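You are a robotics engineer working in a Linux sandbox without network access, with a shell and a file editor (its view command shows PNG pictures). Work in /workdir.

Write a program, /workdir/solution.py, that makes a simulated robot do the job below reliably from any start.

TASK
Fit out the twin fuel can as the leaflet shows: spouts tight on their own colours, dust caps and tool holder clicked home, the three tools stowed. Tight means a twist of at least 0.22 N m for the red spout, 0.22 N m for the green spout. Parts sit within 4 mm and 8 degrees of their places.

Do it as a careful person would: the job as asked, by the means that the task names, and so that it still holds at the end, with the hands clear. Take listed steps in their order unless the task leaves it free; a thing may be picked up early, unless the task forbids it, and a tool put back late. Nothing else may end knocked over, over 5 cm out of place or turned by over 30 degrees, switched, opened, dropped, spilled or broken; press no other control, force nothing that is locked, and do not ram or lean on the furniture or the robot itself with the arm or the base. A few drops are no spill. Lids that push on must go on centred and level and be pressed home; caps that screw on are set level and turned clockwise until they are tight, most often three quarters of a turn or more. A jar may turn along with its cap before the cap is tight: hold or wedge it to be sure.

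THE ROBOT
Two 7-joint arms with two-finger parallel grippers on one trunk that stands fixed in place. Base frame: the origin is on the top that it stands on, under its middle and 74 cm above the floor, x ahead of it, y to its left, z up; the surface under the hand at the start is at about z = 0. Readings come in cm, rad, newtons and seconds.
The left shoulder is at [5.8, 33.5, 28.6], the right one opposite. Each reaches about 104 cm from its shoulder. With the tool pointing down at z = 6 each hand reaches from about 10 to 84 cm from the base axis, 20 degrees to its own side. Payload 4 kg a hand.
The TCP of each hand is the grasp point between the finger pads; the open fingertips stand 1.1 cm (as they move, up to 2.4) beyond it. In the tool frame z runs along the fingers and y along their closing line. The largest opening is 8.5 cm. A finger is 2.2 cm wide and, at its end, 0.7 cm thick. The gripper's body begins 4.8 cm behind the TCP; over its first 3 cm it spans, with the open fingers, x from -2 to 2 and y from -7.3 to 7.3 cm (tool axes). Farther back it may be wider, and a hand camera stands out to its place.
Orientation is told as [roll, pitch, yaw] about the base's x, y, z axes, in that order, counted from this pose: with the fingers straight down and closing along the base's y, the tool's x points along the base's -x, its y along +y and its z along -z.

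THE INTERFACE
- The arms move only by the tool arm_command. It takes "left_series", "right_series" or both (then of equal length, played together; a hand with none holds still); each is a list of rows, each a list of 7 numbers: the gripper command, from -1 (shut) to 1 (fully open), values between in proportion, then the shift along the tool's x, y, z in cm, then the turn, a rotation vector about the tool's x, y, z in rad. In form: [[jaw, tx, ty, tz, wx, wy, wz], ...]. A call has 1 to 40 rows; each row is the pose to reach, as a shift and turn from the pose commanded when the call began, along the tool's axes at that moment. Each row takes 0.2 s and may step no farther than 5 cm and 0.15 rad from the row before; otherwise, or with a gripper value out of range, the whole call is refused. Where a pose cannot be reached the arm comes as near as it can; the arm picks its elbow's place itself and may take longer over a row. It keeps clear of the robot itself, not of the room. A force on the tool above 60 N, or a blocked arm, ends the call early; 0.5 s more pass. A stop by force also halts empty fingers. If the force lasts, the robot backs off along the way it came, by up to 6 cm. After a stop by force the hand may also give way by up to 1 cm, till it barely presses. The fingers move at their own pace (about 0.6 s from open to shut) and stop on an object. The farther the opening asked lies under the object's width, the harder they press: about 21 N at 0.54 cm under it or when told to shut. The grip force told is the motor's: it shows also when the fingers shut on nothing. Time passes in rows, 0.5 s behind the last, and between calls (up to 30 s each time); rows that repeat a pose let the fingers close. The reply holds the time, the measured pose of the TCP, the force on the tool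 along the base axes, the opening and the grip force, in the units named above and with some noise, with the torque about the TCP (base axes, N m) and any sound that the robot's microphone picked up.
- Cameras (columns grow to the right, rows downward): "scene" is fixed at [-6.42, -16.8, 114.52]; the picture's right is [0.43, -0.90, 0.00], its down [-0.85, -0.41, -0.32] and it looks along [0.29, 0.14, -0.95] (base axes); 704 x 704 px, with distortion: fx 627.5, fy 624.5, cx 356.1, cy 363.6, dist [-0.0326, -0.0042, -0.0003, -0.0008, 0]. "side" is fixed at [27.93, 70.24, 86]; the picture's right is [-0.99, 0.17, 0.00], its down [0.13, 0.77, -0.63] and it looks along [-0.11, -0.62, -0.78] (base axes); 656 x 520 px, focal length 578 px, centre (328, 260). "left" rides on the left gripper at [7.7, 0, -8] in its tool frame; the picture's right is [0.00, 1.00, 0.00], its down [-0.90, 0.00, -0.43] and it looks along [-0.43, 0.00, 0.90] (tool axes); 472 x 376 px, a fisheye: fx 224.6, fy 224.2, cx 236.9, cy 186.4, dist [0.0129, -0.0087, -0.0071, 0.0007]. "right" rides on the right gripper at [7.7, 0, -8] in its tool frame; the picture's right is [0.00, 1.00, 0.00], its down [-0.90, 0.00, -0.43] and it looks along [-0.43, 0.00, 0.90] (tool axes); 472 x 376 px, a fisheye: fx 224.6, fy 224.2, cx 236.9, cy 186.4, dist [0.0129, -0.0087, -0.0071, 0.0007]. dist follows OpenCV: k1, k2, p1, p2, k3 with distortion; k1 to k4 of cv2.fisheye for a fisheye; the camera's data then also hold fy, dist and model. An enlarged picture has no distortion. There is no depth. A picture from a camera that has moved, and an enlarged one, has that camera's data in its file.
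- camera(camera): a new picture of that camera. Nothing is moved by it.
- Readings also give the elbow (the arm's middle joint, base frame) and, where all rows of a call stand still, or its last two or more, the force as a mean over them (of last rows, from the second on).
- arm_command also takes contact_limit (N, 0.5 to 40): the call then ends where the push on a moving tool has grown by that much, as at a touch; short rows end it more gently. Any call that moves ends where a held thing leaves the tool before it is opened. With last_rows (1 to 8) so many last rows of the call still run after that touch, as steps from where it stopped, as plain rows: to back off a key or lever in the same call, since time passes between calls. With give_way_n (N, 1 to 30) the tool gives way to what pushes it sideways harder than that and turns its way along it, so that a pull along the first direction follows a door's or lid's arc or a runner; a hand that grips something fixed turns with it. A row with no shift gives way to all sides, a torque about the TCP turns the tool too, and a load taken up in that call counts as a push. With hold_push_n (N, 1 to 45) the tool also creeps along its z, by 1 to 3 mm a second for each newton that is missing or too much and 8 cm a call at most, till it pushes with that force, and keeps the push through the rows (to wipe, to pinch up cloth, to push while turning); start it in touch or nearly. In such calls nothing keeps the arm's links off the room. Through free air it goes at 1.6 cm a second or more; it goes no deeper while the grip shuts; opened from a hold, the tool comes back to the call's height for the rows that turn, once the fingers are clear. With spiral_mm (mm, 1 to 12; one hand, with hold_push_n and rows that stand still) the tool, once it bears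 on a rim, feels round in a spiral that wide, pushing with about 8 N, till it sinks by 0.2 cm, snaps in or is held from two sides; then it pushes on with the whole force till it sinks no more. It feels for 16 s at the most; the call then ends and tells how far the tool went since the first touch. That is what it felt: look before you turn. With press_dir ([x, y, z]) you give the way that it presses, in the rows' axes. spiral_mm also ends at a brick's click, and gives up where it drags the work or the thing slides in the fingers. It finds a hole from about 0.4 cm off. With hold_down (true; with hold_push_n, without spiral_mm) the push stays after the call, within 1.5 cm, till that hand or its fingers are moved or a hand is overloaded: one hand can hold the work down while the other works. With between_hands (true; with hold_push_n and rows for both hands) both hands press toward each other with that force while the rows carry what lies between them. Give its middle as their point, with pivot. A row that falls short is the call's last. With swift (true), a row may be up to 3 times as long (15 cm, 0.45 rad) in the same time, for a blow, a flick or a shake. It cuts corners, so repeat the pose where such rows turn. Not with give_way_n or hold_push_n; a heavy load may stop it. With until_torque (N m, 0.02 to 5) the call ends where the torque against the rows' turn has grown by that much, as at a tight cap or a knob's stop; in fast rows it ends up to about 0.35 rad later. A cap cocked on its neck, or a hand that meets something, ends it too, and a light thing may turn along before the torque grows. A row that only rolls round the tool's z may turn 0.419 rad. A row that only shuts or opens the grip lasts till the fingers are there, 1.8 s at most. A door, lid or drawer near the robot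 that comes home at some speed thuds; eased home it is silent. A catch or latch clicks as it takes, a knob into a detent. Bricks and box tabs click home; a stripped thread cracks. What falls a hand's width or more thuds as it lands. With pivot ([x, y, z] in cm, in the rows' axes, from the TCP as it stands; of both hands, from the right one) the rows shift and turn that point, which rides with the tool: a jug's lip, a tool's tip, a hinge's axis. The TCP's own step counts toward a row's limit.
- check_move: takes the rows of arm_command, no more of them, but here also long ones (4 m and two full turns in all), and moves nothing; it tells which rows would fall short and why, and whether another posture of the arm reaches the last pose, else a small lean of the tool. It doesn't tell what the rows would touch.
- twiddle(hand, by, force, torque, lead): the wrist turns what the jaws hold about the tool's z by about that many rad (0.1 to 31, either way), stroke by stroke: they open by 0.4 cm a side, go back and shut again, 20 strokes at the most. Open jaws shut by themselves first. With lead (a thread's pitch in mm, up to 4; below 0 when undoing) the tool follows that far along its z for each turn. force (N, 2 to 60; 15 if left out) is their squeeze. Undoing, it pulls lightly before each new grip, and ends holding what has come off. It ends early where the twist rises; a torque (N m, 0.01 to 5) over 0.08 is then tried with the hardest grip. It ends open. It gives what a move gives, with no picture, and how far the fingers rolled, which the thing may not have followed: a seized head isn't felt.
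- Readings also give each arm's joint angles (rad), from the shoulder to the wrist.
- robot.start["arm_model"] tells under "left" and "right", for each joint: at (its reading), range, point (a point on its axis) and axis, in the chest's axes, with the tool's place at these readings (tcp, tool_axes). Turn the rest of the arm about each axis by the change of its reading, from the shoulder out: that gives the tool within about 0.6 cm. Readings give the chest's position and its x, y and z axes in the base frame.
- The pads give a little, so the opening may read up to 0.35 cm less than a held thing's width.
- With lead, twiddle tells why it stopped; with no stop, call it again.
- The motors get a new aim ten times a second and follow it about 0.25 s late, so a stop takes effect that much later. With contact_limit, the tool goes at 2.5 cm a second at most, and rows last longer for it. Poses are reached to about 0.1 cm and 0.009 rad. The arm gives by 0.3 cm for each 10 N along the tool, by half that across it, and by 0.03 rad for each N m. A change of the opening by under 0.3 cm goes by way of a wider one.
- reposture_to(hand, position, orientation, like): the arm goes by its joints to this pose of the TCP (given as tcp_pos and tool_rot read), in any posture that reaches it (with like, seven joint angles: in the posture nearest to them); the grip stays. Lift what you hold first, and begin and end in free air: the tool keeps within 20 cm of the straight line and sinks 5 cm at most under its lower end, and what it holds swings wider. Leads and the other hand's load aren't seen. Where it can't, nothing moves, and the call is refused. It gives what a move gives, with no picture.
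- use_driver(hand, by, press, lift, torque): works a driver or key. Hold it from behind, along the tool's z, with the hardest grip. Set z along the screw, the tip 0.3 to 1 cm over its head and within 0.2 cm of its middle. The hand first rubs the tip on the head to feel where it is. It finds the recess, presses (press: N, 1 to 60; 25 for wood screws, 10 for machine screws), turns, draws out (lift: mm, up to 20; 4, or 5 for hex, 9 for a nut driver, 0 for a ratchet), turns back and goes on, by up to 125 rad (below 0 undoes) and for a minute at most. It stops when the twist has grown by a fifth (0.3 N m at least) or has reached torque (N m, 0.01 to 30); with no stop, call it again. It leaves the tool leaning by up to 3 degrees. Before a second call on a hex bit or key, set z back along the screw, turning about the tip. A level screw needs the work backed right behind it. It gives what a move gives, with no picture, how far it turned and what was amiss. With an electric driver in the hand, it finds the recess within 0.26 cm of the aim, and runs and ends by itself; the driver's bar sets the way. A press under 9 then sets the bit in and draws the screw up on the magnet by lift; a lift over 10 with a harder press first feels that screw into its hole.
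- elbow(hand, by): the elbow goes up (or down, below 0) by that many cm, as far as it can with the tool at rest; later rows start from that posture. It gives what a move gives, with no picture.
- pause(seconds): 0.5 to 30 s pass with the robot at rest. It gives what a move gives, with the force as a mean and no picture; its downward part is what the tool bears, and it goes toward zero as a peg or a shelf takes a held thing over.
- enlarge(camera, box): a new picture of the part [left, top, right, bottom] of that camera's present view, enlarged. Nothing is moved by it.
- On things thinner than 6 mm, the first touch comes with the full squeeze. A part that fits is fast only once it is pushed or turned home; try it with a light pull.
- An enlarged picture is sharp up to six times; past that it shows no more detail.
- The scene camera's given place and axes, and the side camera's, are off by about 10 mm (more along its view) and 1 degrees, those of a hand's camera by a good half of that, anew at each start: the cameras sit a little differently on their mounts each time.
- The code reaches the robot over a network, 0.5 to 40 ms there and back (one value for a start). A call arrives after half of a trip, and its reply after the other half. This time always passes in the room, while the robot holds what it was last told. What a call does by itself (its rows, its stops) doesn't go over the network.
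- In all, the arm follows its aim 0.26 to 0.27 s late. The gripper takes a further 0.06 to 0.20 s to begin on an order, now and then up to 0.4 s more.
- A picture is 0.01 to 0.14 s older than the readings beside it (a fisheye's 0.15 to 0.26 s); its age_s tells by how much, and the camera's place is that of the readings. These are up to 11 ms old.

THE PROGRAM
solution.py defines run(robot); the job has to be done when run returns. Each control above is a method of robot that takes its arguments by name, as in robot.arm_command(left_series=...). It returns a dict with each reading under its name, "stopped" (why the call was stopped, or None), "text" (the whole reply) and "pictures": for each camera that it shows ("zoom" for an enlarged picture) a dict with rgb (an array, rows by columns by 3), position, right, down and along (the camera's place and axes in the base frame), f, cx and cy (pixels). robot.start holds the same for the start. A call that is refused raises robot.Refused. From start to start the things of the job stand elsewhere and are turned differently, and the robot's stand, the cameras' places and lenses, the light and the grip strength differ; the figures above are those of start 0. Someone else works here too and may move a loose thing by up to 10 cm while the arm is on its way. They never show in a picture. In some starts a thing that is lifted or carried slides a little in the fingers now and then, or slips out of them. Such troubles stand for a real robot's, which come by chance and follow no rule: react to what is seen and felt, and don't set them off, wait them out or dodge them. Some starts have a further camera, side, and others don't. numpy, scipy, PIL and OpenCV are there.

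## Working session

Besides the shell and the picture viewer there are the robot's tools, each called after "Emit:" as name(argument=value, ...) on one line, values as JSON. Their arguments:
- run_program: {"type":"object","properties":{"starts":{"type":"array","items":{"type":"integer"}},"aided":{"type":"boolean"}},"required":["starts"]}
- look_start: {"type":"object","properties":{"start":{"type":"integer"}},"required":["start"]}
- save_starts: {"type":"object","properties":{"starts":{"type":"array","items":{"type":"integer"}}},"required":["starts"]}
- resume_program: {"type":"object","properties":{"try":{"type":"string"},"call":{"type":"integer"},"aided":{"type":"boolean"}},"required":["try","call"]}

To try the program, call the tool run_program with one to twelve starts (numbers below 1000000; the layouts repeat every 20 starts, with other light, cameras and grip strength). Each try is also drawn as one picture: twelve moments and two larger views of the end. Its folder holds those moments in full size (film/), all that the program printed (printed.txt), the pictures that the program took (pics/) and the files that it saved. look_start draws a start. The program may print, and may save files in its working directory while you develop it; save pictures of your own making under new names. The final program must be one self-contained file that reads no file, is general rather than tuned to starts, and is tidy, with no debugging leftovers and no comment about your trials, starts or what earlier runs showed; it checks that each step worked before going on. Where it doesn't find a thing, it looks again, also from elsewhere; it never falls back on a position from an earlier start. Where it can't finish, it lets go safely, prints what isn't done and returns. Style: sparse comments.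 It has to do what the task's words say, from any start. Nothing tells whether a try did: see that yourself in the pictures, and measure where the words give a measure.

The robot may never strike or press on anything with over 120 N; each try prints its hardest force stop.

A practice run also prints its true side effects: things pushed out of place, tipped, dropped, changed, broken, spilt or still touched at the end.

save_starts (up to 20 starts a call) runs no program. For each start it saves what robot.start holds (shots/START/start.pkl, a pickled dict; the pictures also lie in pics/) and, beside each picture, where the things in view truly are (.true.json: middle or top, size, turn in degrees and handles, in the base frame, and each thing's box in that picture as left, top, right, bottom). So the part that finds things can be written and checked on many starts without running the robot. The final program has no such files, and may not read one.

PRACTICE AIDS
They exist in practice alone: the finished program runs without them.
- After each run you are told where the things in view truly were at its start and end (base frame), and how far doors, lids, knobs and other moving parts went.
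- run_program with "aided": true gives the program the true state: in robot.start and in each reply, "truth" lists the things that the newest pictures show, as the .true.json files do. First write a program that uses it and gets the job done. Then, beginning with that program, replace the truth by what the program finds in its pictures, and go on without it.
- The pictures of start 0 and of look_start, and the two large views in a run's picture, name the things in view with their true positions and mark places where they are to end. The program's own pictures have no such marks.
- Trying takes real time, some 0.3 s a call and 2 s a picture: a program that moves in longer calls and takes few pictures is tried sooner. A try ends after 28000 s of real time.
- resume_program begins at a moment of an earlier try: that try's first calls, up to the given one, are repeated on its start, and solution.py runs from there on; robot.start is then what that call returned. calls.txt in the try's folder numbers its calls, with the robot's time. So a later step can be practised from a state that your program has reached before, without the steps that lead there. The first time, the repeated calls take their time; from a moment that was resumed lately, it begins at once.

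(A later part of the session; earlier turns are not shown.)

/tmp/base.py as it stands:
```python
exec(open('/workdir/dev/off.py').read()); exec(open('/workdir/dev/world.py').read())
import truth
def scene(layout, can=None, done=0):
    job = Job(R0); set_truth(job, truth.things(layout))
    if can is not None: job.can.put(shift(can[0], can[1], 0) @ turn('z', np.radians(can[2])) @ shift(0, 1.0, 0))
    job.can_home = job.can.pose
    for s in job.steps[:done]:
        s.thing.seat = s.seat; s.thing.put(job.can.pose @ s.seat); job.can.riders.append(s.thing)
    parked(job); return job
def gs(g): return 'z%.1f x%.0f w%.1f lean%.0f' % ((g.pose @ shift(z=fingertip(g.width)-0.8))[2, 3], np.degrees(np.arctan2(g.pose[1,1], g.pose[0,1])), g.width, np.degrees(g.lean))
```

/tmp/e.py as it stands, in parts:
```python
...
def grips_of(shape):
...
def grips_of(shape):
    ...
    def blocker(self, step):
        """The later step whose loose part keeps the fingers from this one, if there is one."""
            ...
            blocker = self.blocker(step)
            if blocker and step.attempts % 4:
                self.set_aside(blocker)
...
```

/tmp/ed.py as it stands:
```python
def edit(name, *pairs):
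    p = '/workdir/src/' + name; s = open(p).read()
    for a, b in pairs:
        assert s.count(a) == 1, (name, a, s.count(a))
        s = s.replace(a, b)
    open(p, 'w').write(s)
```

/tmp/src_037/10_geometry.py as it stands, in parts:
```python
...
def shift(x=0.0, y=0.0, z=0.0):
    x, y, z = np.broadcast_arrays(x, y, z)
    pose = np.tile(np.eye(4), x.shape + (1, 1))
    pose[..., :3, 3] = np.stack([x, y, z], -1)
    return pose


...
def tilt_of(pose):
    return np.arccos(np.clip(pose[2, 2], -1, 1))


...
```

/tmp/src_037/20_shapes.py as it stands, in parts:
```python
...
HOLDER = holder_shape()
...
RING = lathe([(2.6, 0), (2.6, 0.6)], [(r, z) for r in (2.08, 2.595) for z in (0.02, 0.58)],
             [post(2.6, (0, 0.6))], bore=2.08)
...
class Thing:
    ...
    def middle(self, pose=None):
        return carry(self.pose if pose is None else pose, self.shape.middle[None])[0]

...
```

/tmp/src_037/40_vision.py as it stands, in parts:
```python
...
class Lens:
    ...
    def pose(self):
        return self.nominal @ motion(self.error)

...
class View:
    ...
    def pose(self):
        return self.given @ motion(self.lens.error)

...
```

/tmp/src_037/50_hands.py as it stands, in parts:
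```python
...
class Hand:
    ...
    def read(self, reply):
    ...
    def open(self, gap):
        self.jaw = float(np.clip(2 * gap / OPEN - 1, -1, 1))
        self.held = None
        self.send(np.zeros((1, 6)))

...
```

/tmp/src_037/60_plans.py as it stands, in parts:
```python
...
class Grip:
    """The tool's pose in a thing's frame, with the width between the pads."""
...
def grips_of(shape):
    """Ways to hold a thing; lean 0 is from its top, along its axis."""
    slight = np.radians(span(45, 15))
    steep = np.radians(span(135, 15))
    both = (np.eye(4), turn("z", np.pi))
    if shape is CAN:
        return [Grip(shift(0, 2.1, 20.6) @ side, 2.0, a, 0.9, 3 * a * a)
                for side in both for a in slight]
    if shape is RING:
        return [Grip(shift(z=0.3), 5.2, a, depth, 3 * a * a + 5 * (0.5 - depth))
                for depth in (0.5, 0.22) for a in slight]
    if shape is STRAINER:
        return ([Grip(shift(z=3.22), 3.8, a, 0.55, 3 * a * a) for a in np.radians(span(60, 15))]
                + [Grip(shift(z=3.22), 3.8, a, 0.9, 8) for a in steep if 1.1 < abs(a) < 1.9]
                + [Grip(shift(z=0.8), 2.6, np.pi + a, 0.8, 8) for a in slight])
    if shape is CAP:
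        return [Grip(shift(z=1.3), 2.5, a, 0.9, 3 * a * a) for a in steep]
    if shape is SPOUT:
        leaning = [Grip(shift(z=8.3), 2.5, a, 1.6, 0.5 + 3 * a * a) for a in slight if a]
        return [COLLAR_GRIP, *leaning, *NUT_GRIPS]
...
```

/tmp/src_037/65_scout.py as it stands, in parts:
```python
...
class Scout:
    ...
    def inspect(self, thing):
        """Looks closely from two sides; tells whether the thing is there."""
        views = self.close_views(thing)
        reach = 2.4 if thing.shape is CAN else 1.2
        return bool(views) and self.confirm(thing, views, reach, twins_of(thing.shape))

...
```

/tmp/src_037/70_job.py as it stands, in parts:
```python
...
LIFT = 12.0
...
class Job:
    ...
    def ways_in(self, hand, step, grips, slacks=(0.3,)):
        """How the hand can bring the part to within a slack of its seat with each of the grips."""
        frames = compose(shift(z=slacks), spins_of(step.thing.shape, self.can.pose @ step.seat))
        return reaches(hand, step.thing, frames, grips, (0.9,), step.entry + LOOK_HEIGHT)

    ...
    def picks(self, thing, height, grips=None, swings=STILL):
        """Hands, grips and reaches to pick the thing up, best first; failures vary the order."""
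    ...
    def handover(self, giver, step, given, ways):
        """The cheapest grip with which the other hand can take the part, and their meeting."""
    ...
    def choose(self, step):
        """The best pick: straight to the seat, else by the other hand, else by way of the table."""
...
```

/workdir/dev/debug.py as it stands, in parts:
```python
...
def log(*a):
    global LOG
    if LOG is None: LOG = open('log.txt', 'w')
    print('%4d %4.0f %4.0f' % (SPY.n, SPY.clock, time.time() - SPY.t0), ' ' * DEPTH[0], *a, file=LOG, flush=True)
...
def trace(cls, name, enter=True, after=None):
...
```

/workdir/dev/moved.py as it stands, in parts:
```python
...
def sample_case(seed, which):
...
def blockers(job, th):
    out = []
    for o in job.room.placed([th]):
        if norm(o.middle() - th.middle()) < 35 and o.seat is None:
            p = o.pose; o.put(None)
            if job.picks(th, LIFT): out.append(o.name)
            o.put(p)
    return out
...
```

```bash
cd /workdir; export OMP_NUM_THREADS=1 OPENBLAS_NUM_THREADS=1; sed -i "s/edit('\([0-9a-z_]*\)'/edit('\1.py'/; s/if blocker and step.attempts % 4:/if blocker and self.picks(blocker.thing, LIFT):/" /tmp/e.py; python /tmp/e.py; awk 'length>100{print FILENAME": "FNR}' src/*.py
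cat > /tmp/a.py <<'E'
import sys; args = sys.argv[1:]; __name__ = 'x'
exec(open('/workdir/dev/moved.py').read())
for which, seeds in eval(args[0]):
  for seed in seeds:
    job, step = sample_case(seed, which); th = step.thing; t = time.time(); p = job.picks(th, LIFT)
    msg = ''
    if p:
        try:
            h, g, r = job.choose(step); w, = job.ways_in(h, step, [g]); msg = f'{h.name} {gs(g)} cost {g.cost:.1f} ' + ('direct' if w else 'handover' if job.handover(h, step, g, dict(zip(grips_of(th.shape), job.ways_in(h.other, step, grips_of(th.shape)))), 1.4) else 'table')
        except Trouble as e: msg = str(e)
    else: b = job.blocker(step); msg = 'NONE %s %s' % (b and b.thing.name, blockers(job, th))
    print(seed, th.name[:14], th.middle(), 'tilt %.0f' % np.degrees(tilt_of(th.pose)), len(p), msg, '%.0f s' % (time.time() - t), flush=True)
E
(python /tmp/a.py "[([9,10,11],[3,17,24,31,56,67,86,92,95,102,120,124,128,146,151,164,166,168,177,181,199,206,220,222,242,246])]" > /tmp/mv1.txt 2>&1 &); python /tmp/a.py "[([0,1],[2002,2005,2010,2020,2027,2029,2035,2047,2061,2067,2071,2076,2080,2101,2109,2112,2115,2123,2131,3069,3082,3084,3108,3109,3112,3115,3116,3127,3141,3143])]" > /tmp/mv2.txt 2>&1; while pgrep -f /tmp/a.py >/dev/null; do sleep 3; done; cat /tmp/mv1.txt /tmp/mv2.txt
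```

```text
src/60_plans.py: 36
3 spanner [ 33.21 -13.8    0.65] tilt 88 6 right z7.4 x180 w0.8 lean120 cost 5.4 handover 9 s
17 spanner [ 31.16 -11.54   1.82] tilt 91 0 NONE None ['can'] 6 s
24 crayon [ 18.07 -37.54   2.29] tilt 103 19 right z4.7 x90 w1.6 lean60 cost 4.8 handover 22 s
31 crayon [ 36.62 -25.82   1.18] tilt 90 50 left z5.9 x90 w1.6 lean-105 cost 4.2 handover 25 s
56 crayon [ 34.21 -33.65   1.18] tilt 90 40 right z4.5 x90 w1.6 lean75 cost 4.2 handover 24 s
67 spanner [37.2  -7.71  1.7 ] tilt 89 0 NONE None ['tool tray'] 10 s
86 spanner [ 30.79 -11.06   1.08] tilt 82 36 right z10.2 x180 w0.8 lean75 cost 4.2 table 9 s
92 crayon [ 29.24 -22.2    1.18] tilt 90 67 left z9.5 x90 w1.6 lean90 cost 4.2 table 19 s
95 crayon [ 33.32 -32.07   1.18] tilt 90 35 left z7.2 x90 w1.6 lean105 cost 4.5 handover 25 s
102 crayon [ 17.12 -36.13   2.15] tilt 101 25 right z4.7 x90 w1.6 lean60 cost 4.8 handover 22 s
120 wedge [ 33.82 -25.73   1.97] tilt 76 106 right z10.4 x180 w5.2 lean105 cost 4.6 handover 24 s
124 spanner [ 24.68 -26.91   1.05] tilt 88 12 left z7.0 x180 w0.8 lean90 cost 4.6 handover 10 s
128 spanner [ 26.65 -16.52   1.29] tilt 83 2 left z8.9 x180 w0.8 lean45 cost 6.1 table 6 s
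146 spanner [ 23.14 -13.35   1.53] tilt 86 2 right z12.1 x-0 w0.8 lean-60 cost 5.3 table 4 s
151 spanner [ 27.62 -14.86   1.82] tilt 90 0 NONE None ['can'] 4 s
164 crayon [ 33.87 -21.03   1.8 ] tilt 83 17 left z8.8 x90 w1.6 lean75 cost 4.4 direct 18 s
166 spanner [ 31.31 -20.54   0.94] tilt 83 16 left z10.2 x180 w0.8 lean75 cost 4.2 handover 8 s
168 crayon [ 37.86 -17.59   1.18] tilt 90 113 right z5.2 x90 w1.6 lean90 cost 4.0 handover 24 s
177 spanner [ 29.92 -14.55   1.72] tilt 89 2 left z7.1 x-0 w0.8 lean-135 cost 6.6 handover 5 s
181 spanner [ 17.27 -20.67   2.35] tilt 92 7 right z9.1 x180 w0.8 lean135 cost 6.1 handover 7 s
199 crayon [ 26.64 -26.9    1.84] tilt 97 49 left z2.7 x90 w1.6 lean-90 cost 4.4 handover 21 s
206 crayon [ 32.01 -23.26   1.18] tilt 90 53 left z2.0 x90 w1.6 lean75 cost 4.6 handover 20 s
220 spanner [36.22 -5.27  0.65] tilt 88 12 left z12.1 x180 w0.8 lean60 cost 5.2 table 8 s
222 crayon [ 22.09 -32.42   2.25] tilt 92 39 right z4.7 x90 w1.6 lean60 cost 4.8 handover 18 s
242 spanner [ 36.6  -26.66   1.05] tilt 88 26 right z7.0 x180 w0.8 lean90 cost 4.6 handover 8 s
246 spanner [29.08 -4.85  1.01] tilt 83 0 NONE None ['can'] 4 s
2002 sealing ring o [35.08 31.44  0.7 ] tilt 0 5 left z1.3 x90 w5.2 lean30 cost 4.8 direct 7 s
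2005 sealing ring o [14.11 27.57  0.3 ] tilt 0 6 right z1.3 x90 w5.2 lean-30 cost 4.8 direct 7 s
2010 sealing ring o [13.17 20.65  1.35] tilt 15 10 right z1.1 x90 w5.2 lean15 cost 4.2 direct 9 s
2020 sealing ring o [18.69 30.89  0.3 ] tilt 0 10 right z1.1 x90 w5.2 lean-15 cost 4.2 direct 8 s
2027 sealing ring o [17.9  31.85  1.42] tilt 16 7 right z1.1 x90 w5.2 lean15 cost 4.2 direct 9 s
2029 sealing ring o [23.44 38.11  0.7 ] tilt 0 11 right z1.1 x90 w5.2 lean15 cost 4.2 direct 9 s
2035 sealing ring o [19.98 33.89  1.13] tilt 10 0 NONE spout of the red side ['blue tray', 'spout of the red side'] 23 s
2047 sealing ring o [18.86 29.83  0.3 ] tilt 0 10 right z1.1 x90 w5.2 lean-15 cost 4.2 direct 8 s
2061 sealing ring o [17.75 35.72  1.5 ] tilt 0 6 right z1.1 x90 w5.2 lean-15 cost 4.2 direct 7 s
2067 sealing ring o [13.21 23.54  0.98] tilt 15 2 right z1.1 x90 w5.2 lean-15 cost 4.2 direct 8 s
2071 sealing ring o [25.33 40.57  0.3 ] tilt 0 12 right z1.1 x90 w5.2 lean15 cost 4.2 direct 9 s
2076 sealing ring o [18.54 23.42  0.3 ] tilt 0 6 right z1.1 x90 w5.2 lean15 cost 4.2 direct 8 s
2080 sealing ring o [19.34 22.34  0.3 ] tilt 0 4 right z1.1 x90 w5.2 lean-15 cost 4.2 direct 8 s
2101 sealing ring o [18.28 34.4   0.3 ] tilt 0 6 right z1.1 x90 w5.2 lean-15 cost 4.2 direct 7 s
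2109 sealing ring o [20.25 40.91  0.3 ] tilt 0 9 right z1.3 x90 w5.2 lean30 cost 4.8 direct 8 s
2112 sealing ring o [32.24 34.32  0.7 ] tilt 0 8 right z1.3 x90 w5.2 lean30 cost 4.8 direct 9 s
2115 sealing ring o [17.83 32.64  0.3 ] tilt 0 10 right z1.1 x90 w5.2 lean-15 cost 4.2 direct 8 s
2123 sealing ring o [19.42 16.08  1.06] tilt 17 2 right z1.4 x90 w5.2 lean-45 cost 5.9 direct 4 s
2131 sealing ring o [12.19 40.8   0.3 ] tilt 0 2 left z1.4 x90 w5.2 lean45 cost 5.9 direct 6 s
3069 sealing ring o [22.27 32.67  0.7 ] tilt 0 10 right z1.1 x90 w5.2 lean15 cost 4.2 direct 8 s
3082 sealing ring o [29.53 40.04  1.13] tilt 10 11 right z1.1 x90 w5.2 lean15 cost 4.2 direct 8 s
3084 sealing ring o [21.84 21.36  1.11] tilt 19 0 NONE spout of the green side ['can', 'blue tray', 'spout of the green side'] 10 s
3108 sealing ring o [26.48 45.22  0.3 ] tilt 0 9 left z1.1 x90 w5.2 lean15 cost 4.2 direct 8 s
3109 sealing ring o [27.68 35.64  0.7 ] tilt 0 12 right z1.1 x90 w5.2 lean15 cost 4.2 direct 8 s
3112 sealing ring o [25.28 37.81  0.7 ] tilt 0 12 right z1.1 x90 w5.2 lean-15 cost 4.2 direct 8 s
3115 sealing ring o [12.04 40.13  1.  ] tilt 16 2 left z1.4 x90 w5.2 lean-45 cost 5.9 direct 4 s
3116 sealing ring o [20.68 33.87  1.13] tilt 10 0 NONE spout of the red side ['blue tray', 'spout of the red side'] 18 s
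3127 sealing ring o [21.28 39.26  1.13] tilt 10 12 right z1.1 x90 w5.2 lean15 cost 4.2 direct 8 s
3141 sealing ring o [24.89 26.99  0.7 ] tilt 0 4 right z1.1 x90 w5.2 lean15 cost 4.2 direct 6 s
3143 sealing ring o [21.04 47.86  0.3 ] tilt 0 10 left z1.1 x90 w5.2 lean15 cost 4.2 direct 8 s
```

```bash
cd /workdir; export OMP_NUM_THREADS=1 OPENBLAS_NUM_THREADS=1; cat > /tmp/e.py <<'E'
exec(open('/tmp/ed.py').read())
edit('60_plans.py',
('''        return [Grip(shift(z=0.3), 5.2, a, depth, 3 * a * a + 5 * (0.5 - depth))
                for depth in (0.5, 0.22) for a in slight] + low_grips(shift(z=[0.3]), 5.2, [0], 0.22)
''', '''        deep = [Grip(shift(z=0.3), 5.2, a, depth, 3 * a * a + 5 * (0.5 - depth))
                for depth in (0.5, 0.22) for a in slight]
        return deep + low_grips([shift(z=0.3)], 5.2, [0], 0.22)
'''))
E
python /tmp/e.py; cat > /tmp/lowtest.py <<'E'
for n in ('set_aside',): trace(Job, n)
old_init = Job.__init__
def new_init(self, robot):
    old_init(self, robot)
    self.test_steps = [self.steps[i] for i in (0, 1, 8, 9, 10, 11)]
    self.forced = {}
Job.__init__ = new_init
old_survey = Job.survey
def new_survey(self):
    old_survey(self); self.steps[:] = self.test_steps
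    self.mode = int(self.can.pose[0, 3] * 10) % 2
Job.survey = new_survey
inner_install = Job.install
def test_install(self, step):
    th = step.thing
    if th.shape is not HOLDER and th not in self.forced:
        self.set_aside(step)
        n = self.steps.index(step)
        self.forced[th] = (15, 30, 45)[(n + self.mode) % 3] if th.shape is RING else (15, 30)[(n + self.mode) % 2]
        log('FORCED slant', self.forced[th])
        if th.shape is RING: self.scout.inspect(th)
    return inner_install(self, step)
Job.install = test_install
old_picks = Job.picks
def test_picks(self, thing, *a, **k):
    p = old_picks(self, thing, *a, **k)
    if thing in self.forced:
        slant = lambda g: abs(np.degrees(g.lean)) if thing.shape is RING else abs(abs(np.degrees(g.lean)) - 90)
        q = [x for x in p if x[1].cost >= 4 and slant(x[1]) > self.forced[thing] - 1]
        log('picks', len(p), 'low', len(q)); p = q or p
    return p
Job.picks = test_picks
E
python dev/build.py dev/debug.py /tmp/lowtest.py
```

```text
2659 lines
```

Emit:
run_program(starts=[2,19], aided=true)

```text
start 2: the program ran to its end; ended at 1674 s after 837 calls; force stops 0; side effects: none; picture: runs/038_start2/film.png
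truly, at the start (base frame, cm): twin fuel can middle [45.5, 2.6, 10.8], turned 175.0 degrees; sealing ring middle [27.7, 31.7, 1.5], turned -90.0 degrees; neck strainer middle [55.5, 35.1, 1.8], turned -80.0 degrees; sealing ring middle [27.7, 23.3, 1.5], turned -90.0 degrees; neck strainer middle [18.3, 28.0, 1.8], turned -173.0 degrees; pocket wedge middle [29.5, -34.2, 2.0], turned -92.0 degrees; timber crayon middle [29.4, -27.8, 2.0], turned -92.0 degrees; black plug spanner middle [32.8, -20.6, 1.5], turned -92.0 degrees; red spout middle [46.2, 28.8, 5.4], turned 97.0 degrees; red dust cap middle [50.8, 15.8, 1.1], turned -104.0 degrees; green spout middle [22.4, 10.7, 5.0], turned -122.0 degrees; green dust cap middle [53.3, 26.2, 1.1], turned 57.0 degrees; tool holder middle [46.6, -29.6, 5.3], turned -92.0 degrees; blue fittings tray middle [36.6, 27.5, 0.6], turned -90.0 degrees; beige tool tray middle [36.6, -27.8, 0.8], turned -92.0 degrees
truly, at the end (base frame, cm): twin fuel can middle [41.7, 4.0, 10.8], turned 176.0 degrees; sealing ring middle [32.4, 3.9, 17.1], turned -125.0 degrees; neck strainer middle [55.5, 35.1, 1.8], turned -80.0 degrees; sealing ring middle [50.7, 2.5, 17.1], turned -164.0 degrees; neck strainer middle [18.3, 28.0, 1.8], turned -173.0 degrees; pocket wedge middle [42.3, 12.7, 17.0], turned 175.0 degrees; timber crayon middle [37.9, 13.0, 16.8], turned 100.0 degrees; black plug spanner middle [47.4, 12.3, 17.2], turned 176.0 degrees; red spout middle [46.2, 28.8, 5.4], turned 97.0 degrees; red dust cap middle [50.8, 15.8, 1.1], turned -104.0 degrees; green spout middle [22.4, 10.7, 5.0], turned -122.0 degrees; green dust cap middle [53.3, 26.2, 1.1], turned 57.0 degrees; tool holder middle [42.3, 12.3, 13.4], turned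 176.0 degrees
Trying again: the sealing ring of the red side left the fingers
Trying again: the spanner is not where it was
The can is fitted out.

start 19: the program ran to its end; ended at 1284 s after 700 calls; force stops 0; side effects: none; picture: runs/038_start19/film.png
truly, at the start (base frame, cm): twin fuel can middle [39.8, -4.5, 10.8], turned -79.0 degrees; sealing ring middle [26.7, 27.4, 1.5], turned -91.0 degrees; neck strainer middle [39.3, 26.9, 2.2], turned 176.0 degrees; sealing ring middle [26.5, 19.0, 1.5], turned -91.0 degrees; neck strainer middle [39.0, 19.9, 2.2], turned -154.0 degrees; pocket wedge middle [30.1, -41.7, 2.0], turned -88.0 degrees; timber crayon middle [29.5, -35.3, 2.0], turned -88.0 degrees; black plug spanner middle [32.5, -28.0, 1.5], turned -88.0 degrees; red spout middle [55.6, -7.0, 5.0], turned -12.0 degrees; red dust cap middle [55.4, 13.4, 1.1], turned -51.0 degrees; green spout middle [47.2, 19.6, 5.4], turned -53.0 degrees; green dust cap middle [62.0, 20.7, 1.1], turned -134.0 degrees; tool holder middle [44.5, -39.4, 5.3], turned -68.0 degrees; blue fittings tray middle [35.5, 23.0, 0.6], turned -91.0 degrees; beige tool tray middle [36.8, -34.9, 0.8], turned -88.0 degrees
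truly, at the end (base frame, cm): twin fuel can middle [39.9, -4.4, 10.8], turned -79.0 degrees; sealing ring middle [42.5, -13.3, 17.1], turned -79.0 degrees; neck strainer middle [39.3, 26.9, 2.2], turned 176.0 degrees; sealing ring middle [39.0, 4.8, 17.1], turned 60.0 degrees; neck strainer middle [39.0, 19.9, 2.2], turned -154.0 degrees; pocket wedge middle [31.4, -5.9, 17.0], turned 101.0 degrees; timber crayon middle [32.2, -10.4, 16.8], turned 26.0 degrees; black plug spanner middle [30.4, -1.0, 17.2], turned -79.0 degrees; red spout middle [55.6, -7.0, 5.0], turned -12.0 degrees; red dust cap middle [55.4, 13.4, 1.1], turned -51.0 degrees; green spout middle [47.2, 19.6, 5.4], turned -53.0 degrees; green dust cap middle [62.0, 20.7, 1.1], turned -134.0 degrees; tool holder middle [31.8, -6.0, 13.4], turned -79.0 degrees
The can is fitted out.
```

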